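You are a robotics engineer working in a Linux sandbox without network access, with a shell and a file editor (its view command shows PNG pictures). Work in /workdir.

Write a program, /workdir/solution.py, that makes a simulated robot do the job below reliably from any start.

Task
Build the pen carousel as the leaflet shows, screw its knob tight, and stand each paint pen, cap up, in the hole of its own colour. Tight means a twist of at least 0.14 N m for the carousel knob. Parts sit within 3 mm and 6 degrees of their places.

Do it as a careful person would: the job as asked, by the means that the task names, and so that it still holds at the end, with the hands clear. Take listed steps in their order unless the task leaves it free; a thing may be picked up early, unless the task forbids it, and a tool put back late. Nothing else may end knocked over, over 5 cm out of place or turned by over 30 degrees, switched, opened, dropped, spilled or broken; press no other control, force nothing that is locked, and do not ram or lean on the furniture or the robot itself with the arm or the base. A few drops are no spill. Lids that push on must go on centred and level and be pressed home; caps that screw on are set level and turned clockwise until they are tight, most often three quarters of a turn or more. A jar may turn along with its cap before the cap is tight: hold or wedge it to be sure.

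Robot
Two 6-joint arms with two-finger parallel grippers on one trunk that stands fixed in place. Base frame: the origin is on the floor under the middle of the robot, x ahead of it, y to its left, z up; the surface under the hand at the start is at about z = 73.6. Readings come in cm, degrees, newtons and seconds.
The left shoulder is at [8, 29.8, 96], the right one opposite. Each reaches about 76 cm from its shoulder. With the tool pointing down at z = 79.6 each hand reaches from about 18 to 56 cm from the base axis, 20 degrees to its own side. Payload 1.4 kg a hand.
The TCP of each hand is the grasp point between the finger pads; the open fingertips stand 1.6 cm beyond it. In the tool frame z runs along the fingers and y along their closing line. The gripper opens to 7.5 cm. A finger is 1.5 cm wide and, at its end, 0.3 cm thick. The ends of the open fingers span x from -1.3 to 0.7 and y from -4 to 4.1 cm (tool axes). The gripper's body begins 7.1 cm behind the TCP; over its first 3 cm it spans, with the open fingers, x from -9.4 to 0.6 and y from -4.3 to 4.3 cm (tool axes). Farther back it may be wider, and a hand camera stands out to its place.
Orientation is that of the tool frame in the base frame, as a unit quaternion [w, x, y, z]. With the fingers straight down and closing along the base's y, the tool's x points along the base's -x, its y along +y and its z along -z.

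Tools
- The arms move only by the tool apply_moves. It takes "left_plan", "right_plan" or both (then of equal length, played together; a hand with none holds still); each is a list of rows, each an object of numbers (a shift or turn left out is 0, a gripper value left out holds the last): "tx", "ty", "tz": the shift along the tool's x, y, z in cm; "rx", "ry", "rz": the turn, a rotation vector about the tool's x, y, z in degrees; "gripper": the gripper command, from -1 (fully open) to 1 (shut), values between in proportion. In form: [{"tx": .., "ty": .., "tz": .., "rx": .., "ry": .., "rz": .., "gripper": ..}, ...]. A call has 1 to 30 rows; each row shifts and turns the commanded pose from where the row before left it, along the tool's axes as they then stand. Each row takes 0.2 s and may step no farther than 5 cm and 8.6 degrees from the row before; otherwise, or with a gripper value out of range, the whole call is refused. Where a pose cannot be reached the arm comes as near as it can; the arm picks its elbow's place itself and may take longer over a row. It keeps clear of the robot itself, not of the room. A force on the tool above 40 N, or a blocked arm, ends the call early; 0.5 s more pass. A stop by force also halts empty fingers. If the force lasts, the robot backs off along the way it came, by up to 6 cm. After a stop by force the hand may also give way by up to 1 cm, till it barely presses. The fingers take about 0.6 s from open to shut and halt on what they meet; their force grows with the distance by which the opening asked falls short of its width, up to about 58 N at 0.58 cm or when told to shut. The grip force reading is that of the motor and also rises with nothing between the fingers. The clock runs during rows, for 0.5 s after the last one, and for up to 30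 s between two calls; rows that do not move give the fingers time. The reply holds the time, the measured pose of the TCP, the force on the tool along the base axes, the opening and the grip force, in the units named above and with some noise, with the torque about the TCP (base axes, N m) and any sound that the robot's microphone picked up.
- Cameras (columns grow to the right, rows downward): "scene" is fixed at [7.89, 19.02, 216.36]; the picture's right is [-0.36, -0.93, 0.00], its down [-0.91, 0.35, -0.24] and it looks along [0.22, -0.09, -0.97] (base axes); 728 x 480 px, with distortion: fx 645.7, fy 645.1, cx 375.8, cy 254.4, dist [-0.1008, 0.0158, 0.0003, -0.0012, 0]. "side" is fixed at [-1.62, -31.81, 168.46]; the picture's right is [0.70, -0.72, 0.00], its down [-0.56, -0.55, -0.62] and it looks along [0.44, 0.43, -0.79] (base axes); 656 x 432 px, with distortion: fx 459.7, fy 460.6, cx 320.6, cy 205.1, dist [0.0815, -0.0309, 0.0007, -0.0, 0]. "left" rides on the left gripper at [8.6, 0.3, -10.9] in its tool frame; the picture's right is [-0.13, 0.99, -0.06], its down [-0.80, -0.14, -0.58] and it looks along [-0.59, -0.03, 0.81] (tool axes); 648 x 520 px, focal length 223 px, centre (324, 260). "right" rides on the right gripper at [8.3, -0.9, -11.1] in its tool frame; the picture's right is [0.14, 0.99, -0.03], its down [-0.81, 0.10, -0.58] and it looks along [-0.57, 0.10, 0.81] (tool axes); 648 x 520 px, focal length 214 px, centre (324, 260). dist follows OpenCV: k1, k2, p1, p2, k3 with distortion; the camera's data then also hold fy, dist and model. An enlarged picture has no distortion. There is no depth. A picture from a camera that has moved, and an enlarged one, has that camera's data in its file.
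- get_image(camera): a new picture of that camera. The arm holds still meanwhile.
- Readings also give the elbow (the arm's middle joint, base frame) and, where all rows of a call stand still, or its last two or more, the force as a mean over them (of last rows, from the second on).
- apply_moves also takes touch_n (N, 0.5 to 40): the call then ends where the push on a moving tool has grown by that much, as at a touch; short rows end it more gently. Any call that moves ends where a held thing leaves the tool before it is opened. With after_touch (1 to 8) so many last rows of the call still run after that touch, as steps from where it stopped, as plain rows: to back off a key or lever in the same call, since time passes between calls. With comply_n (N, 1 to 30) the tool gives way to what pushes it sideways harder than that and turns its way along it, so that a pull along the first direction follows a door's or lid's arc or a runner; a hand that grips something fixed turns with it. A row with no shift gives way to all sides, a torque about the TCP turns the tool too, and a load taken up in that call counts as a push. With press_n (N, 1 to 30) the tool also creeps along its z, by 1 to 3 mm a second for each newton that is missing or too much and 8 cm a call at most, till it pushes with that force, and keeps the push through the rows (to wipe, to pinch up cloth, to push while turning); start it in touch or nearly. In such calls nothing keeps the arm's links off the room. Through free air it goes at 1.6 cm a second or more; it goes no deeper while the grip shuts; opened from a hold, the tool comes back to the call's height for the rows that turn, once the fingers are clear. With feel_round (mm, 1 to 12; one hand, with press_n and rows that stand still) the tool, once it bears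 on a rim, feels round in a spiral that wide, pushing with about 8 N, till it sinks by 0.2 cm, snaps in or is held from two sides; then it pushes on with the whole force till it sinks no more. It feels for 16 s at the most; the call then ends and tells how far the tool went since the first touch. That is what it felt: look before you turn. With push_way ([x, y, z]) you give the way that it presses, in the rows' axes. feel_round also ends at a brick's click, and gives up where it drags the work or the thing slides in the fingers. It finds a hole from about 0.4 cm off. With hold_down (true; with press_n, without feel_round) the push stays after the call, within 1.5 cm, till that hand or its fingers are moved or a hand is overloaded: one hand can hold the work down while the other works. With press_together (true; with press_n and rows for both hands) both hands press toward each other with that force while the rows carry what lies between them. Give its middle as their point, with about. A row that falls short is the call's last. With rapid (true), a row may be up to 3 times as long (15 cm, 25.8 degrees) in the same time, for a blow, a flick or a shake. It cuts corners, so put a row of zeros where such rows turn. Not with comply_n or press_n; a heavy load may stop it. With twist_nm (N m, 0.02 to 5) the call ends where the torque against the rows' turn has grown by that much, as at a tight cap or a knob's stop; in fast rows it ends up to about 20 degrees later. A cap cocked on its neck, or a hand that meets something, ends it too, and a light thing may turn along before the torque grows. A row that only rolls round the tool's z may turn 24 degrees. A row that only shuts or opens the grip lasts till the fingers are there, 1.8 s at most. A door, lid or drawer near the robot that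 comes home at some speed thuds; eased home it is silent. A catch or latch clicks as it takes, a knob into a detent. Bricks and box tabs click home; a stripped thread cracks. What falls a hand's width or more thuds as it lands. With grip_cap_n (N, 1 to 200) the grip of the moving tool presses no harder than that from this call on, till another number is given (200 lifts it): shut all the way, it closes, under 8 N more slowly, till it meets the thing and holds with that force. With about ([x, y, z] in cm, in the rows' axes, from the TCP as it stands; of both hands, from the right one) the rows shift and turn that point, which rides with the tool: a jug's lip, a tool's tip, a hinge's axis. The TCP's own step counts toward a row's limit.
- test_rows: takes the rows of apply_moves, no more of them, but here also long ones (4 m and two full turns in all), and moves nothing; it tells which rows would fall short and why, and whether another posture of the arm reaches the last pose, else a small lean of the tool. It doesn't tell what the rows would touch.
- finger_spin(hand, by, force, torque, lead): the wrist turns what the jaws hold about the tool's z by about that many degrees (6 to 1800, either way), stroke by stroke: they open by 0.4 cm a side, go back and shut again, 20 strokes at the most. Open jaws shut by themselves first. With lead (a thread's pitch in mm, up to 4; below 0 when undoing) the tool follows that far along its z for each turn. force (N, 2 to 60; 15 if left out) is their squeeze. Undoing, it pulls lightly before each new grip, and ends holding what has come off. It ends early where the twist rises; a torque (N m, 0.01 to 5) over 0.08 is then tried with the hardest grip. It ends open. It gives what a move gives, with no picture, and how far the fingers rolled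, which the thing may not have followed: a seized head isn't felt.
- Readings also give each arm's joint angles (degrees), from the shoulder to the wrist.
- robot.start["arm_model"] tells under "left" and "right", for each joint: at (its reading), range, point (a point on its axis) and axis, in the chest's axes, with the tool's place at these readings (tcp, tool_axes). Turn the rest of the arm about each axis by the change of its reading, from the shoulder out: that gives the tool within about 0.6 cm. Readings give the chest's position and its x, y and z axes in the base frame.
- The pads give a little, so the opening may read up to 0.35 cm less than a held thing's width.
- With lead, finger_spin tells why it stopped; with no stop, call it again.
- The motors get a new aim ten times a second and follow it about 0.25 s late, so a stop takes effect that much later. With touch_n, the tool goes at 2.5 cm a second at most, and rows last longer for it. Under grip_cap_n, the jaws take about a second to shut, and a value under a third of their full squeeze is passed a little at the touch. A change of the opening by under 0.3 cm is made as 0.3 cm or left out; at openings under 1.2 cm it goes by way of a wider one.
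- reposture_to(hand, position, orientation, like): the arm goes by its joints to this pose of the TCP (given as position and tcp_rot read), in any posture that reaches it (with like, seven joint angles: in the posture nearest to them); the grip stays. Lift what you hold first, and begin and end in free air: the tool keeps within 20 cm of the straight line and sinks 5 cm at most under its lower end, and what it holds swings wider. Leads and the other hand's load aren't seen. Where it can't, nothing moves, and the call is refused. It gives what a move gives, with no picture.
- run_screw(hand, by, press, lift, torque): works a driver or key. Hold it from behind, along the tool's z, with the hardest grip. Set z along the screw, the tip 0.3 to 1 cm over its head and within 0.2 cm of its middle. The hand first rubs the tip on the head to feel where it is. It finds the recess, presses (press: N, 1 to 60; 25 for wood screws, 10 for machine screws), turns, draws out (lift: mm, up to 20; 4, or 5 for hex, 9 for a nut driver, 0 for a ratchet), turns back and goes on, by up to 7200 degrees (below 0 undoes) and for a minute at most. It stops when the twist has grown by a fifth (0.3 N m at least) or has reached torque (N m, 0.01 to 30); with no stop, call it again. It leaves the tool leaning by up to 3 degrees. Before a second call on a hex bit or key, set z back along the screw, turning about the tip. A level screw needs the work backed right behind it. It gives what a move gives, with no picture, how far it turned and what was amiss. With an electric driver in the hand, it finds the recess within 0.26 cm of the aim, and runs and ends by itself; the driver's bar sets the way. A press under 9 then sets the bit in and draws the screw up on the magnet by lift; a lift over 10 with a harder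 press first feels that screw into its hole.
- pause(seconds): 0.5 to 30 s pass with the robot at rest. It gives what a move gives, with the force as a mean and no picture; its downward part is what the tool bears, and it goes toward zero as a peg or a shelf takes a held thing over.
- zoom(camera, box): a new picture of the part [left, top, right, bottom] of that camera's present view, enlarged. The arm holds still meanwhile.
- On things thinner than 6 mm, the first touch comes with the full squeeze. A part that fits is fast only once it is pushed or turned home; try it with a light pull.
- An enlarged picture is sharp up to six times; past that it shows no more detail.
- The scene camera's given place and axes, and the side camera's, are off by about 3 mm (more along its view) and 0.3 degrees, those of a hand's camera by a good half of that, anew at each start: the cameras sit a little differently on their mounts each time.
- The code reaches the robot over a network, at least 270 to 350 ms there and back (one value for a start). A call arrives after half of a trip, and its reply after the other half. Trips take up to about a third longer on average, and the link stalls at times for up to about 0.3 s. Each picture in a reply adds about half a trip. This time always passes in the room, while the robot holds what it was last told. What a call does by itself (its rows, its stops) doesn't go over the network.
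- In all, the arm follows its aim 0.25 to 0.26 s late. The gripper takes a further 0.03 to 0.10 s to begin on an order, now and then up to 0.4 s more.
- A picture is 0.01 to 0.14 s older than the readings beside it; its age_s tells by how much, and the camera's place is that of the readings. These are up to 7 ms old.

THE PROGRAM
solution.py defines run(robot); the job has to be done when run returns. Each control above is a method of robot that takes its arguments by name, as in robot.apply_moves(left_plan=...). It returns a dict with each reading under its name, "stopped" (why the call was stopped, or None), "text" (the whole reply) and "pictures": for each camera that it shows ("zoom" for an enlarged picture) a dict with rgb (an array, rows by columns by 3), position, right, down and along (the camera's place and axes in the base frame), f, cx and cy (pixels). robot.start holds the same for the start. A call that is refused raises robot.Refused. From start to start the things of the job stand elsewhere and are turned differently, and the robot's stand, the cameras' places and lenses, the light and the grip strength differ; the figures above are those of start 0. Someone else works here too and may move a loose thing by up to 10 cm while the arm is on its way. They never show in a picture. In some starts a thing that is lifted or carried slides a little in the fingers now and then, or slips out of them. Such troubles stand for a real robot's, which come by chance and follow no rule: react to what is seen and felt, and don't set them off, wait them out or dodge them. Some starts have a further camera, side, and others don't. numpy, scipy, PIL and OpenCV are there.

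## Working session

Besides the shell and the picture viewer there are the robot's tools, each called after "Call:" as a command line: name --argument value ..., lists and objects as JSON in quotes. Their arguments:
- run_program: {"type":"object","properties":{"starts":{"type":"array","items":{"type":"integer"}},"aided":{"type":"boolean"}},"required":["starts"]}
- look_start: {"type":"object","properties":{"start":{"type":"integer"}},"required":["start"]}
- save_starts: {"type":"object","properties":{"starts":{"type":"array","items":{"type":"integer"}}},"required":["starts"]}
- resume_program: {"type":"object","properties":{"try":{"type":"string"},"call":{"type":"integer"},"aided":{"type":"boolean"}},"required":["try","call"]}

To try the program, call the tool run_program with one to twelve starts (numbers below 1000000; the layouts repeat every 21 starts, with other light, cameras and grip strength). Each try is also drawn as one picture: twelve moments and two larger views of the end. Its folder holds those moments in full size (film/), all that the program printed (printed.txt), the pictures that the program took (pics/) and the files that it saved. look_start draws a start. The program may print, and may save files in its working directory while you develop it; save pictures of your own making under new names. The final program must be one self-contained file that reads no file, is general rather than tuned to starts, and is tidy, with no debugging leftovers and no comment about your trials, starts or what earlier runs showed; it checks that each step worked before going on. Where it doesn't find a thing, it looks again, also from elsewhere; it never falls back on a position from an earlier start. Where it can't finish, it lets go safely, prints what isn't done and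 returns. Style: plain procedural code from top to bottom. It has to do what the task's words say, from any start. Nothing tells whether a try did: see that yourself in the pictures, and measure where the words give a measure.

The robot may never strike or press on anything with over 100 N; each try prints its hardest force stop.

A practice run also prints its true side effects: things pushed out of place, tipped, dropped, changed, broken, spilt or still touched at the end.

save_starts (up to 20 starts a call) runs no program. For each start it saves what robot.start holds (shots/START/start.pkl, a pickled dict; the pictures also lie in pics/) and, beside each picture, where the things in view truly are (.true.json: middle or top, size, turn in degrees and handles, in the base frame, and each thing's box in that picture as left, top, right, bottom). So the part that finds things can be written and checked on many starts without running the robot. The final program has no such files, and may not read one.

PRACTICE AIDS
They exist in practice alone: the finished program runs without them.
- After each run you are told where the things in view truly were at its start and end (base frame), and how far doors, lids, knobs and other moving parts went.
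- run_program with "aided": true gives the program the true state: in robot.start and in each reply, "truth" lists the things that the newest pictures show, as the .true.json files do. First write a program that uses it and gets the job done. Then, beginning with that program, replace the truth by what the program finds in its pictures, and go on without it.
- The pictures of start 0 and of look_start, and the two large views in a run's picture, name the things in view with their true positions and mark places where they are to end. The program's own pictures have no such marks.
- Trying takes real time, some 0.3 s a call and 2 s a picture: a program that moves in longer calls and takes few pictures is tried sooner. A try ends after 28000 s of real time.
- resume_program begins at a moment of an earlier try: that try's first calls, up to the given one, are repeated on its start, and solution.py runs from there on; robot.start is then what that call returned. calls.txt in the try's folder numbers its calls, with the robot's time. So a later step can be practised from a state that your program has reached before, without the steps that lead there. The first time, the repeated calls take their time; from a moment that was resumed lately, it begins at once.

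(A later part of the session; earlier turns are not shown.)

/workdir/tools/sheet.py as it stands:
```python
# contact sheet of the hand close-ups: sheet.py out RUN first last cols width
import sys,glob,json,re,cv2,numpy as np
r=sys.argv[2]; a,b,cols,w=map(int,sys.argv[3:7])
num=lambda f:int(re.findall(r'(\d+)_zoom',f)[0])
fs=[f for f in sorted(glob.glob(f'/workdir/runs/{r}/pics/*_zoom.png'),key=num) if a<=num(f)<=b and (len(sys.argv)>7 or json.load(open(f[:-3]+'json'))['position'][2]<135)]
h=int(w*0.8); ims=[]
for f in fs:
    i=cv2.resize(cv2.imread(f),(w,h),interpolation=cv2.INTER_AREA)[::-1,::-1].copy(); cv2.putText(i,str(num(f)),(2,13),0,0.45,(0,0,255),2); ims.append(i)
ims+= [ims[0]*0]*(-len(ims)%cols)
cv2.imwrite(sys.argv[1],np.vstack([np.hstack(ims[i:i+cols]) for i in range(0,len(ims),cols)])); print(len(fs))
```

View /workdir/v/f1.png

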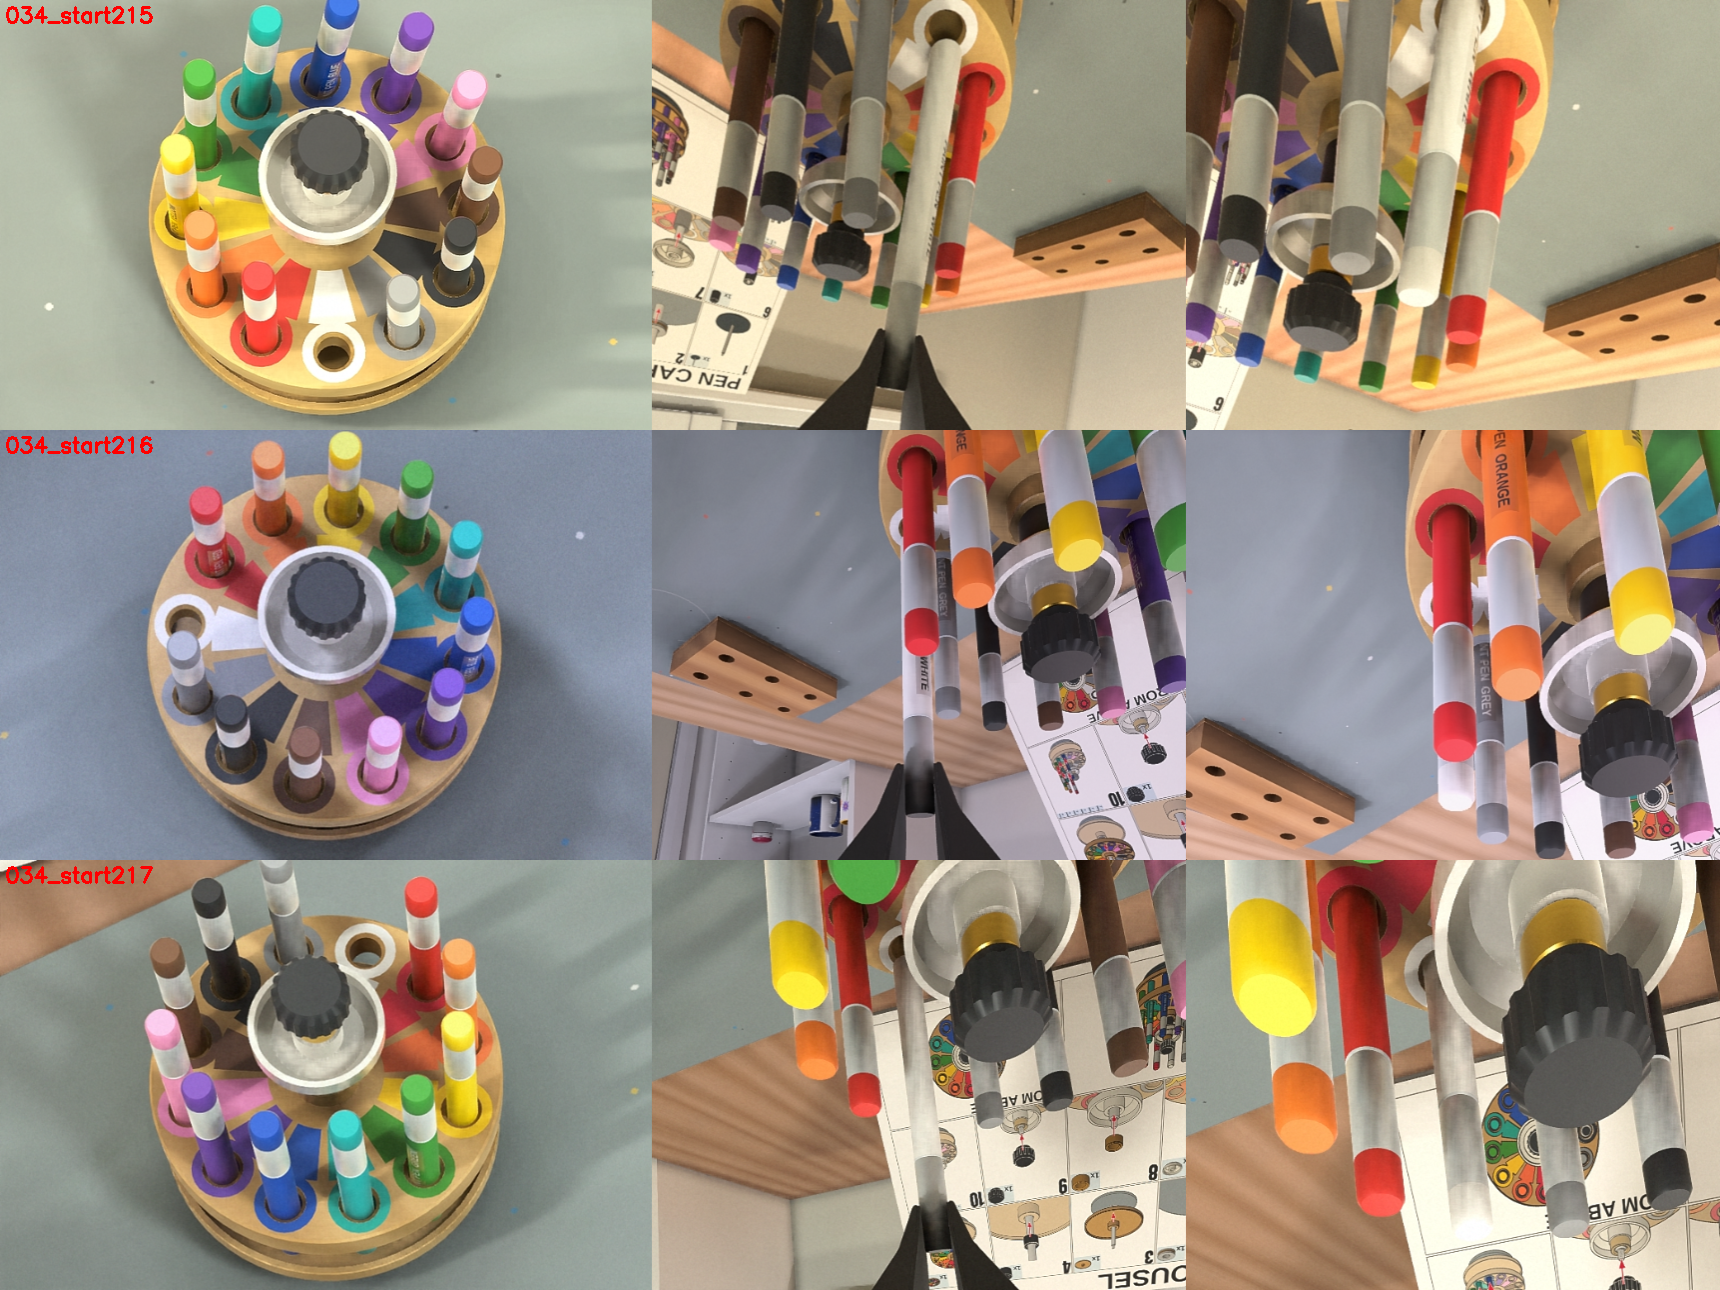

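View /workdir/v/f2.png

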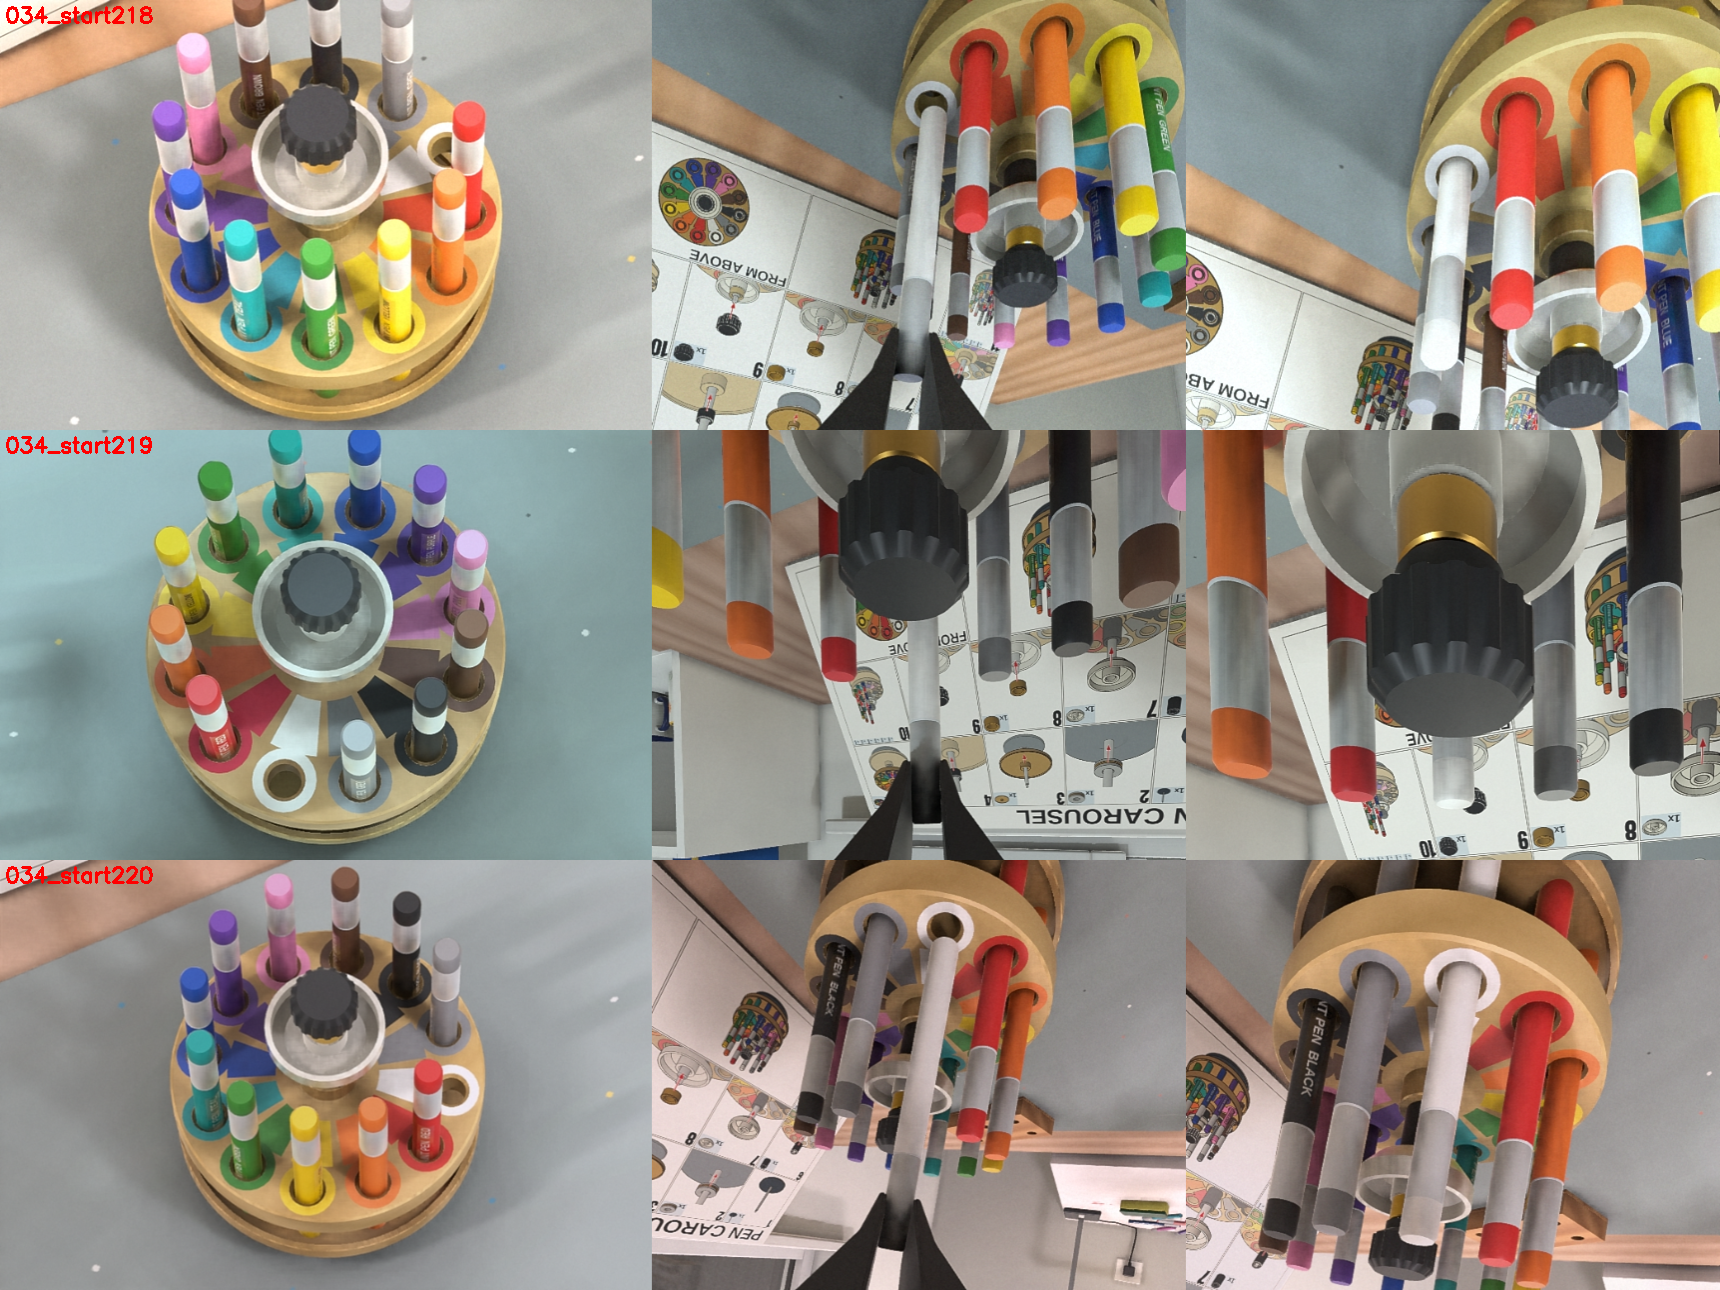

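View /workdir/v/s216.png

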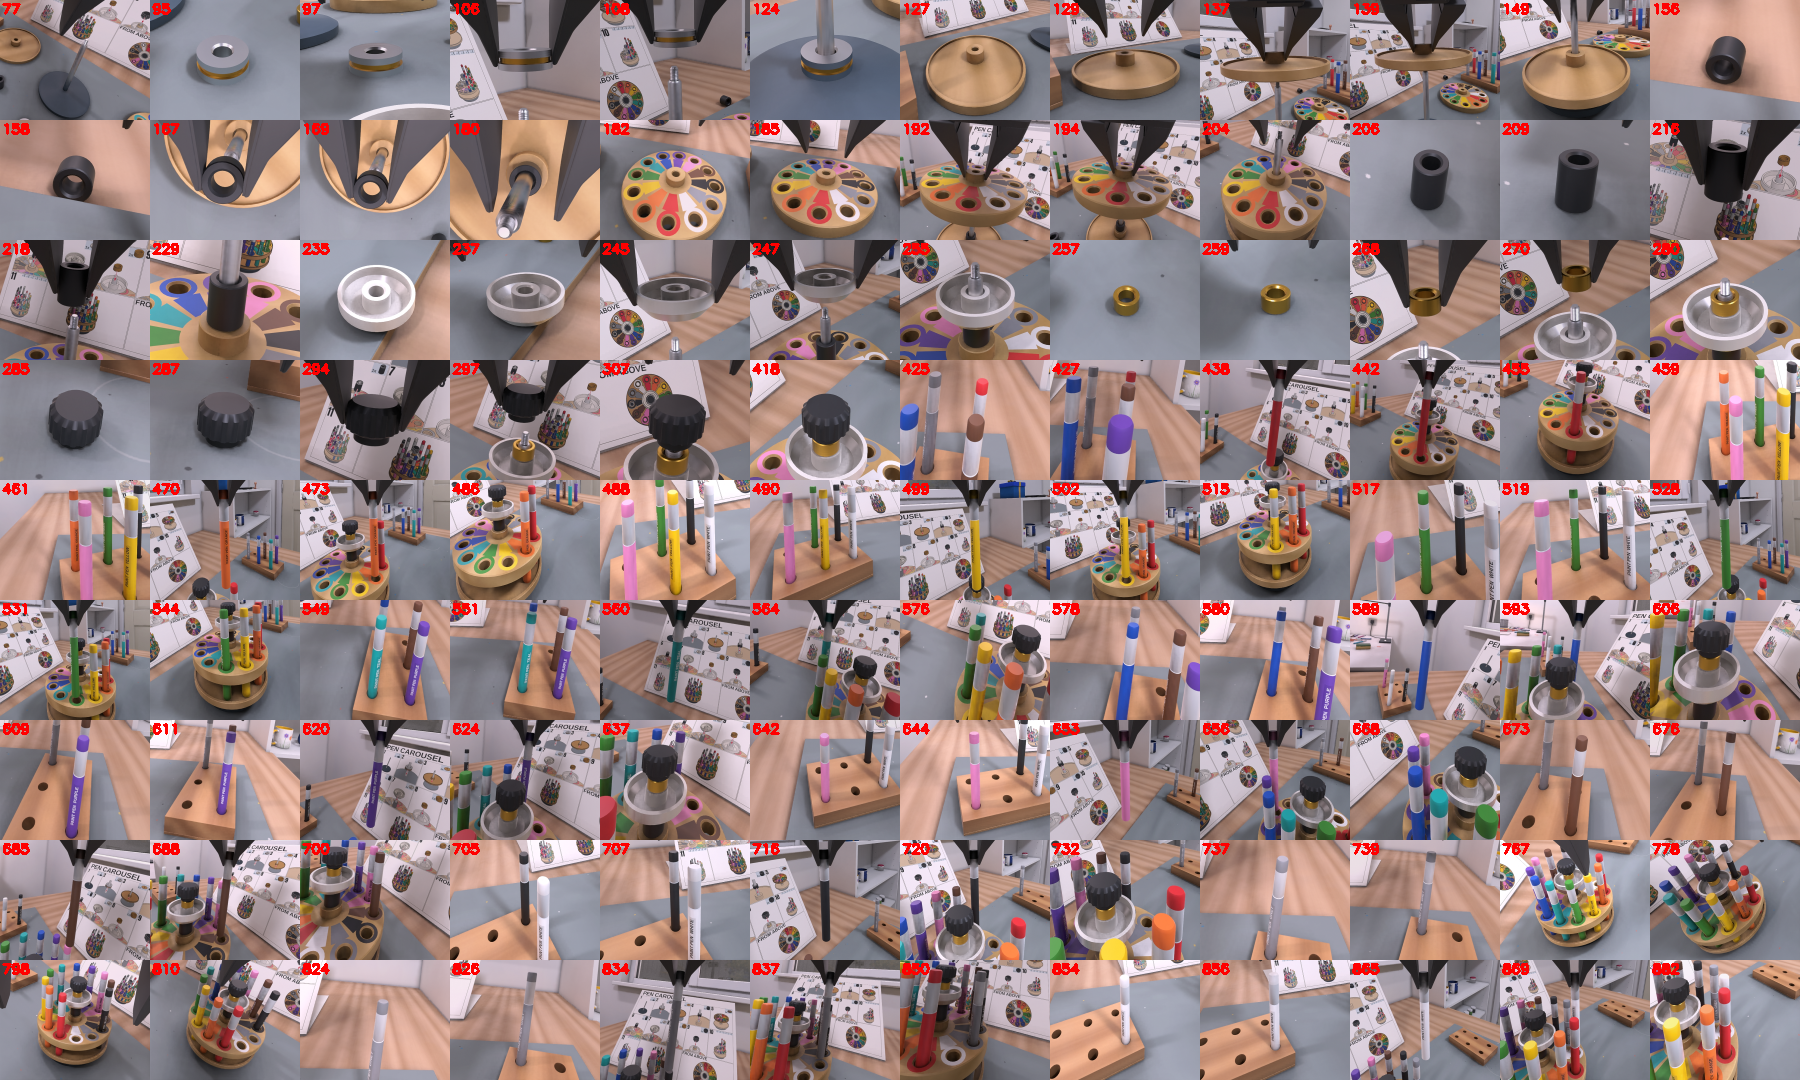

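View /workdir/v/s220.png

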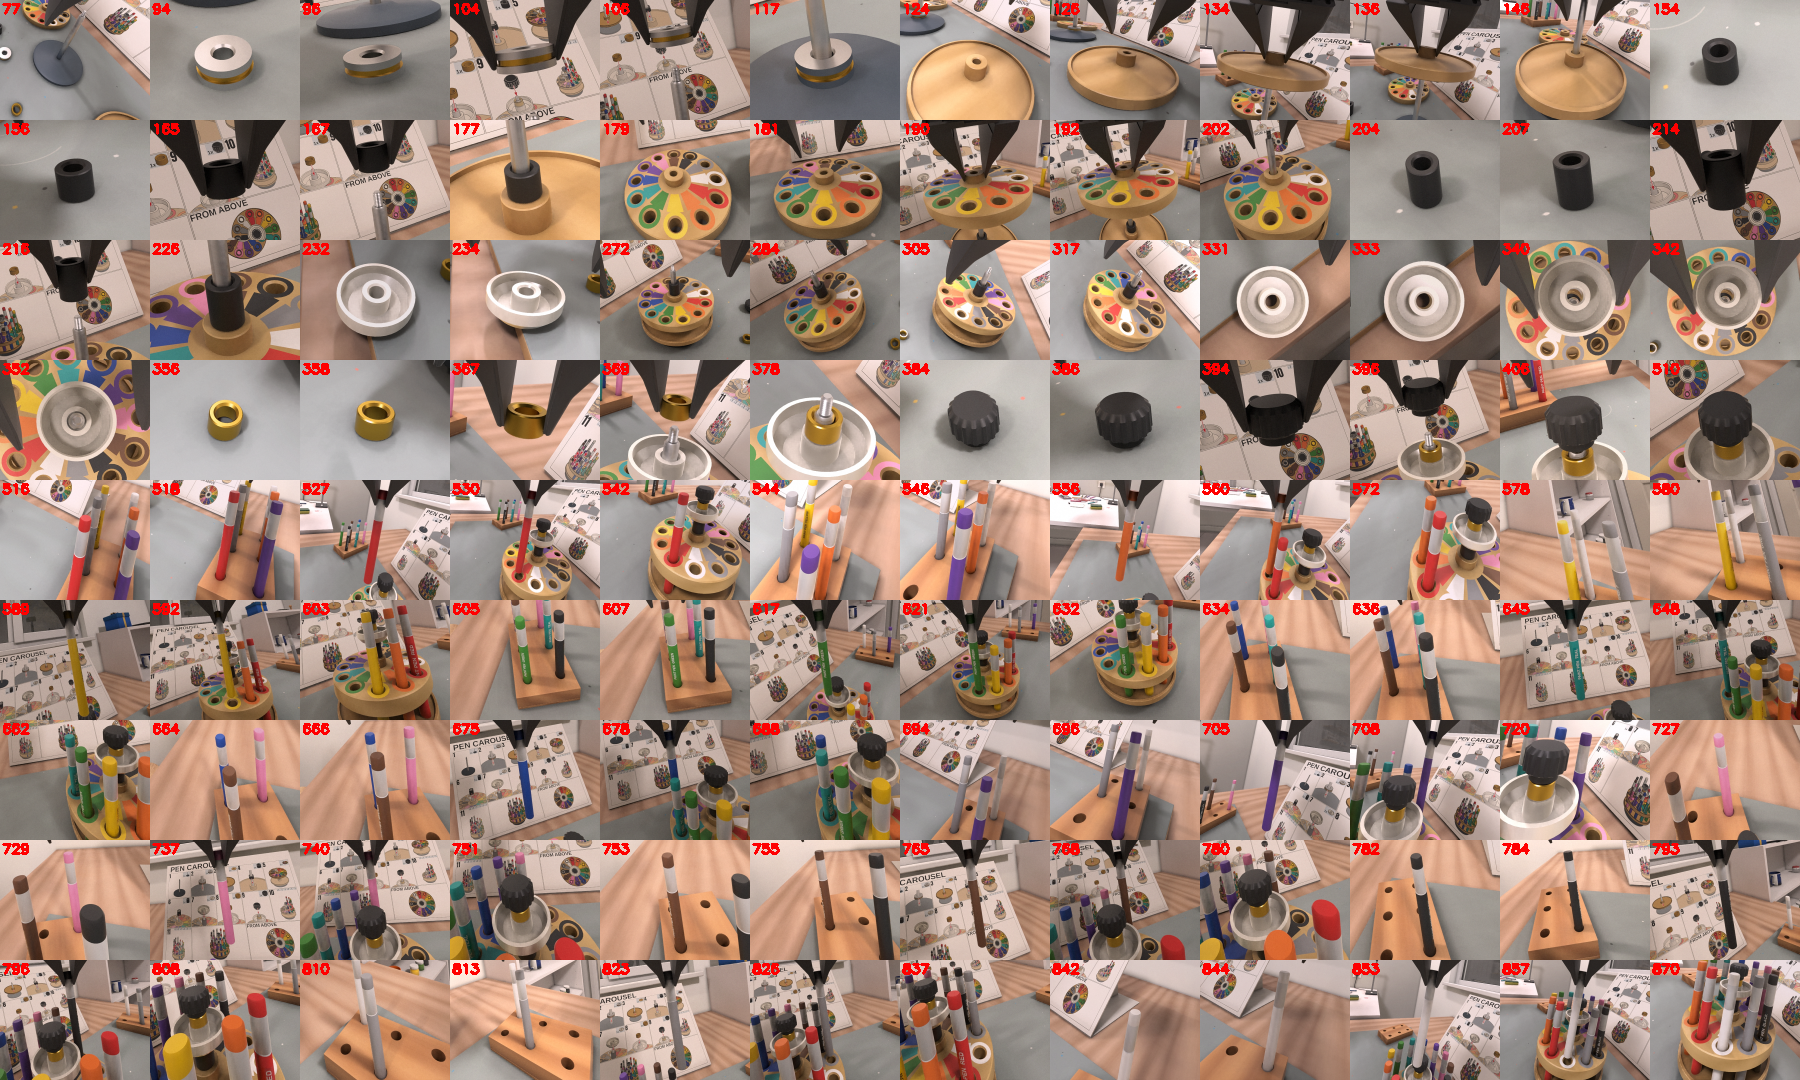

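View /workdir/v/s219.png

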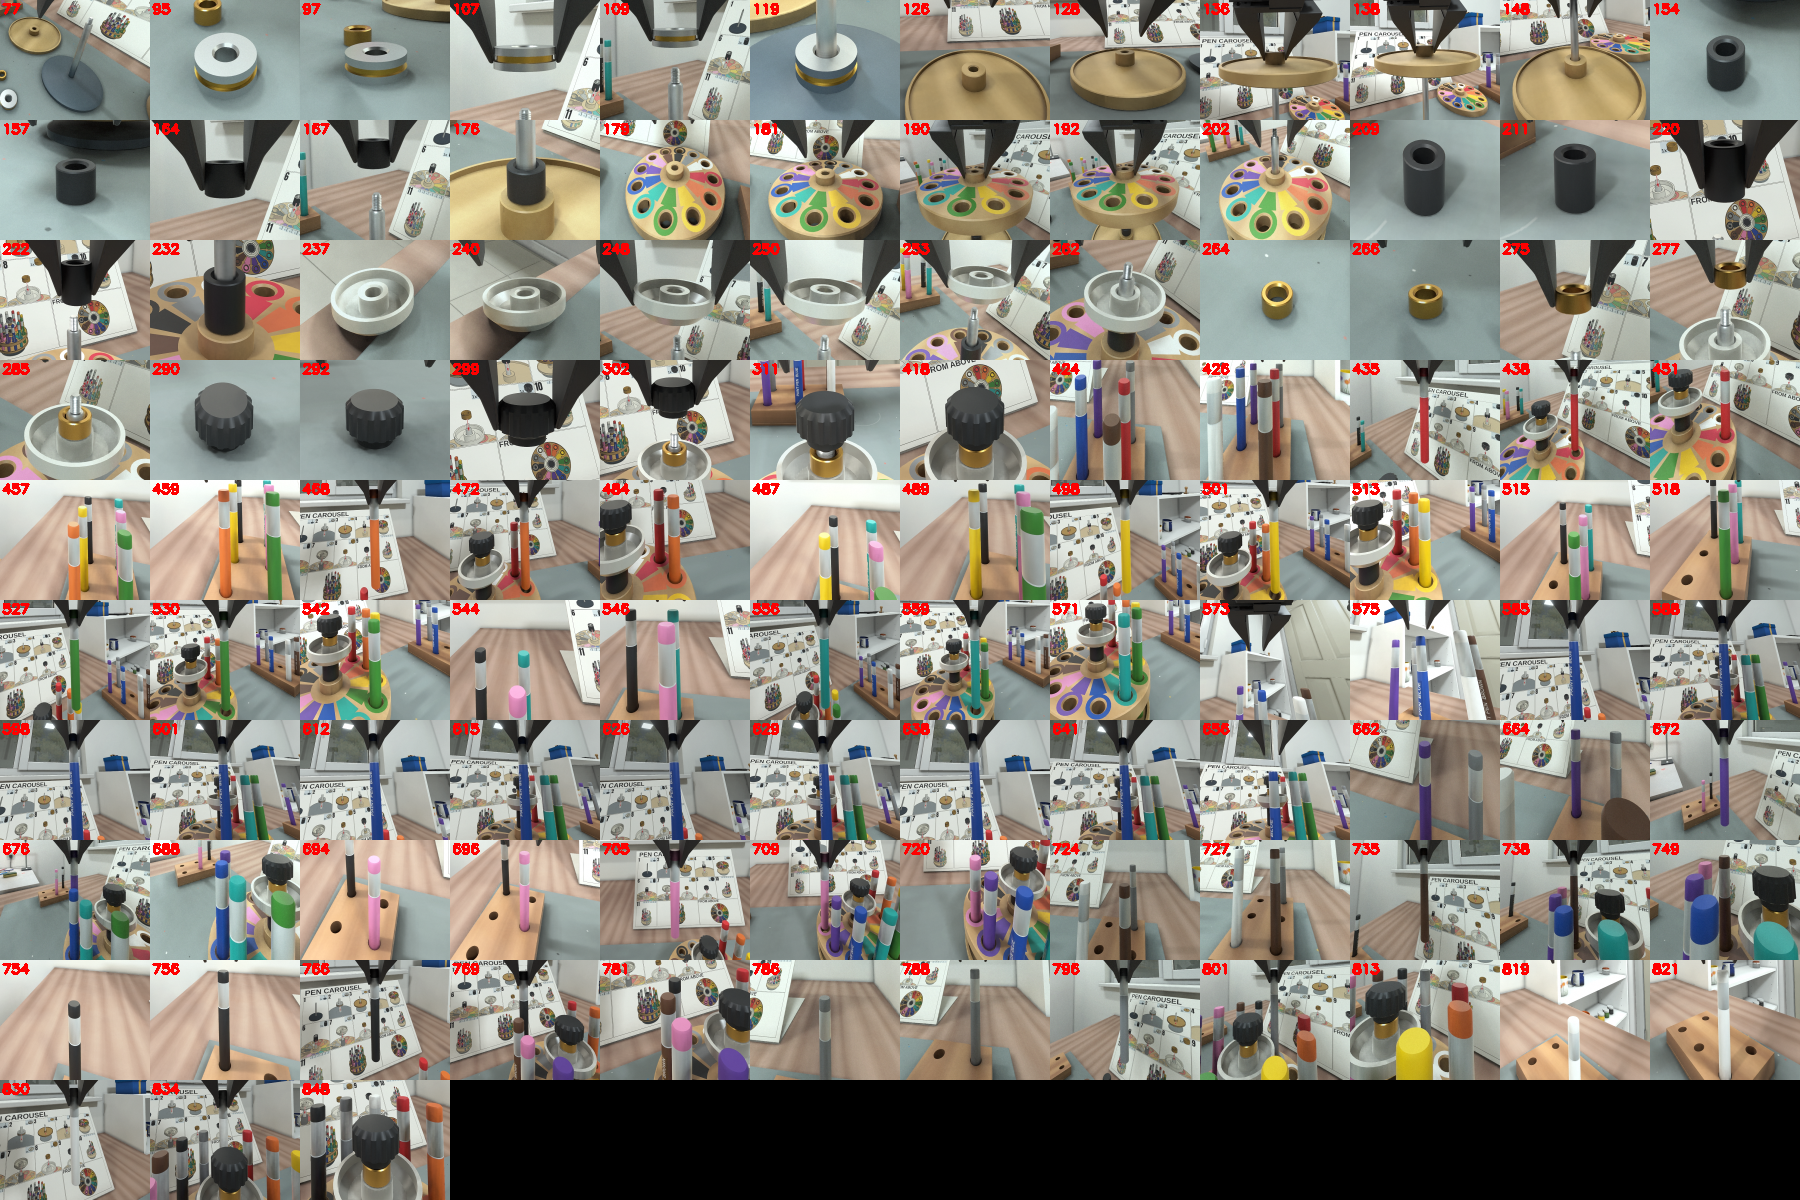

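View /workdir/v/s215.png

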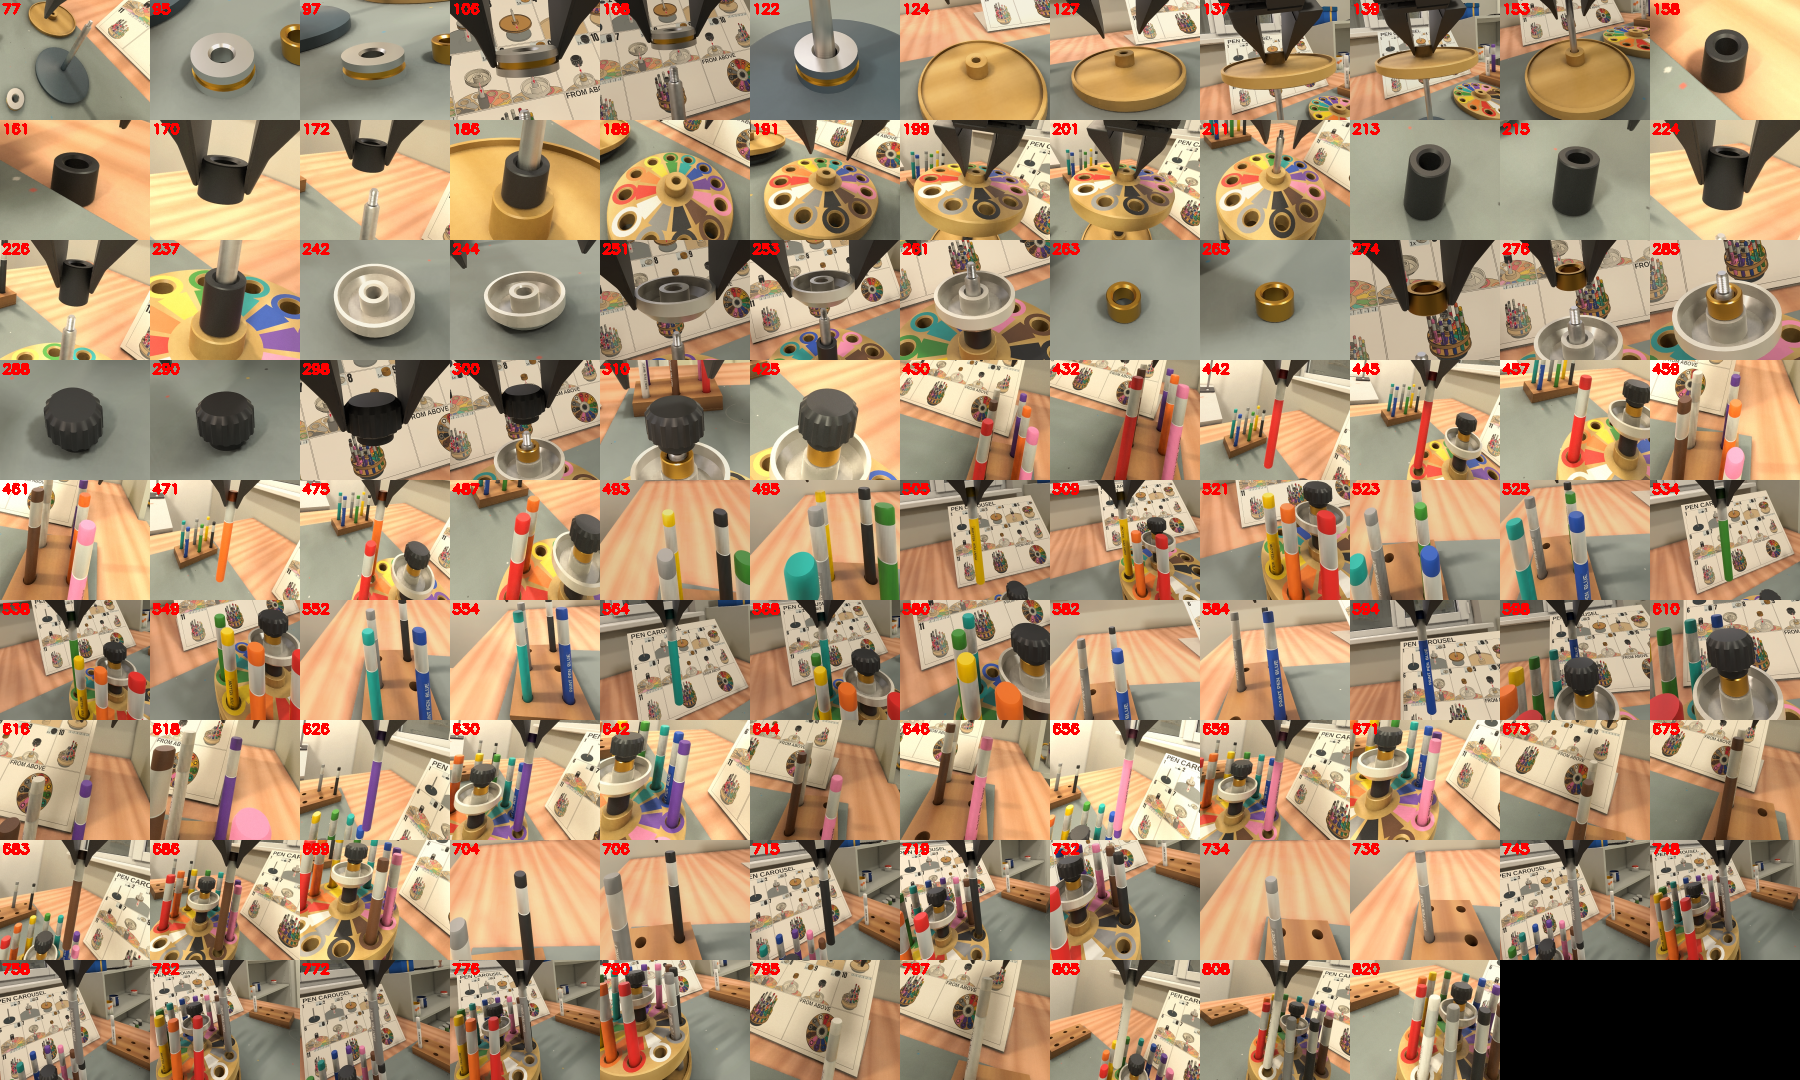

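```bash
cd /workdir; python3 - <<'E'
import glob,re
for r,a,b in (('034_start216',739,760),('034_start220',234,256),('033_start212',402,424)):
    pics=sorted(int(re.findall(r'(\d+)_zoom',f)[0]) for f in glob.glob(f'runs/{r}/pics/*_zoom.png'))
    L=[l.split() for l in open(f'runs/{r}/calls.txt')]
    z=[i for i,l in enumerate(L) if l[3]=='zoom']
    i=z[pics.index(a)]
    print(r,' | '.join(f"{L[k][3][:5]} {float(L[k][1])-float(L[k-1][1]):.1f}" for k in range(i,i+17)))
E
python3 tools/sheet.py v/a.png 034_start220 232 234 2 400; python3 tools/sheet.py v/b.png 034_start220 331 333 2 400; python3 tools/sheet.py v/c.png 034_start216 737 739 2 400; python3 tools/sheet.py v/d.png 034_start216 824 826 2 400
python3 -c "
import cv2,numpy as np
r=lambda n:cv2.imread(f'v/{n}.png')
cv2.imwrite('v/e.png',np.vstack([np.hstack([r('a'),r('b')]),np.hstack([r('c'),r('d')])]))"
cmp solution.py runs/034_start220/solution.py && cmp solution.py runs/033_start209/solution.py && echo same file
```

```text
034_start216 zoom 0.4 | apply 1.5 | apply 1.2 | apply 1.7 | apply 1.0 | apply 2.9 | apply 2.0 | apply 7.1 | apply 3.2 | zoom 0.4 | zoom 0.5 | zoom 0.5 | zoom 0.5 | zoom 0.6 | zoom 0.5 | zoom 0.5 | zoom 0.5
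034_start220 zoom 0.4 | apply 1.5 | apply 1.8 | apply 1.1 | apply 2.8 | apply 2.2 | apply 7.0 | apply 4.0 | zoom 0.4 | zoom 0.5 | zoom 0.5 | zoom 0.5 | zoom 0.5 | zoom 0.6 | zoom 0.5 | zoom 0.5 | zoom 0.5
033_start212 zoom 0.3 | apply 1.5 | apply 1.7 | apply 1.2 | apply 2.7 | apply 1.9 | zoom 0.4 | apply 3.4 | apply 1.5 | apply 1.5 | apply 6.9 | apply 2.1 | zoom 0.3 | zoom 0.6 | zoom 0.5 | zoom 0.5 | zoom 0.5
2
2
2
2
same file
```

View /workdir/v/e.png

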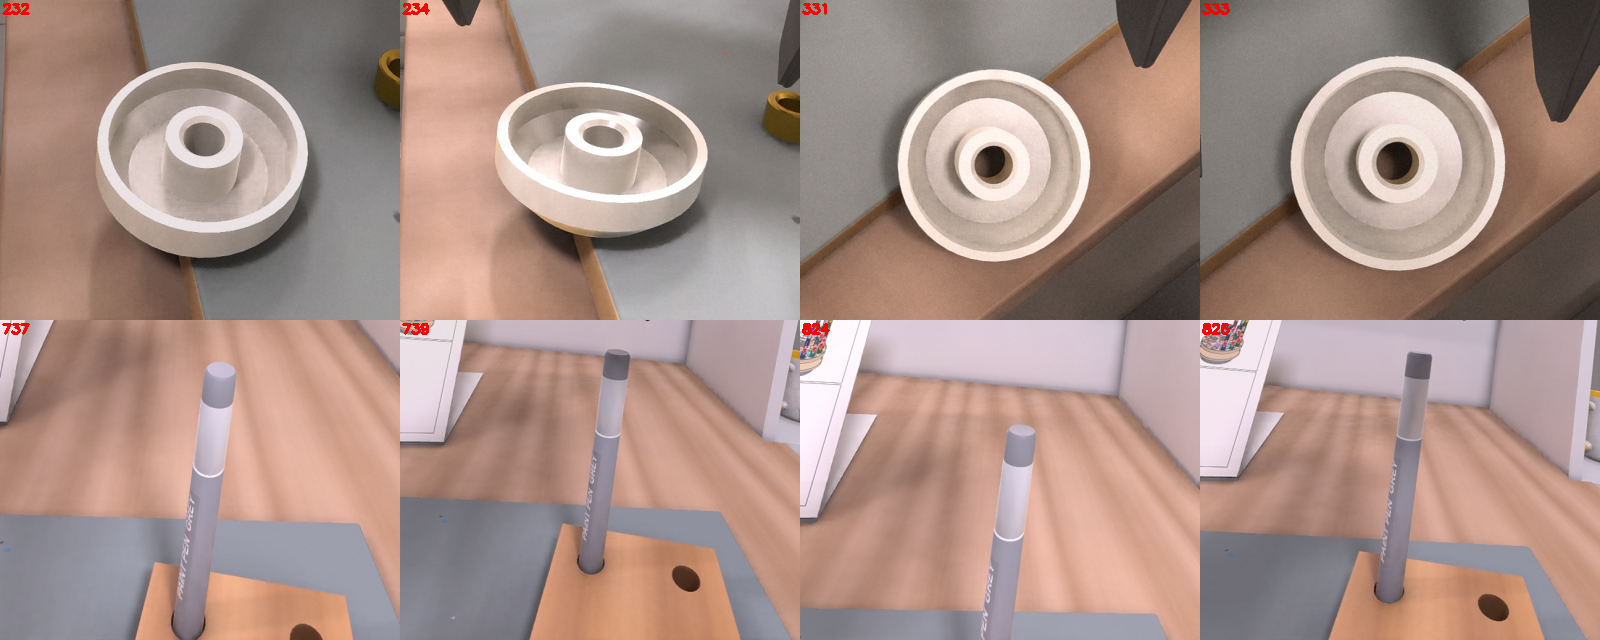

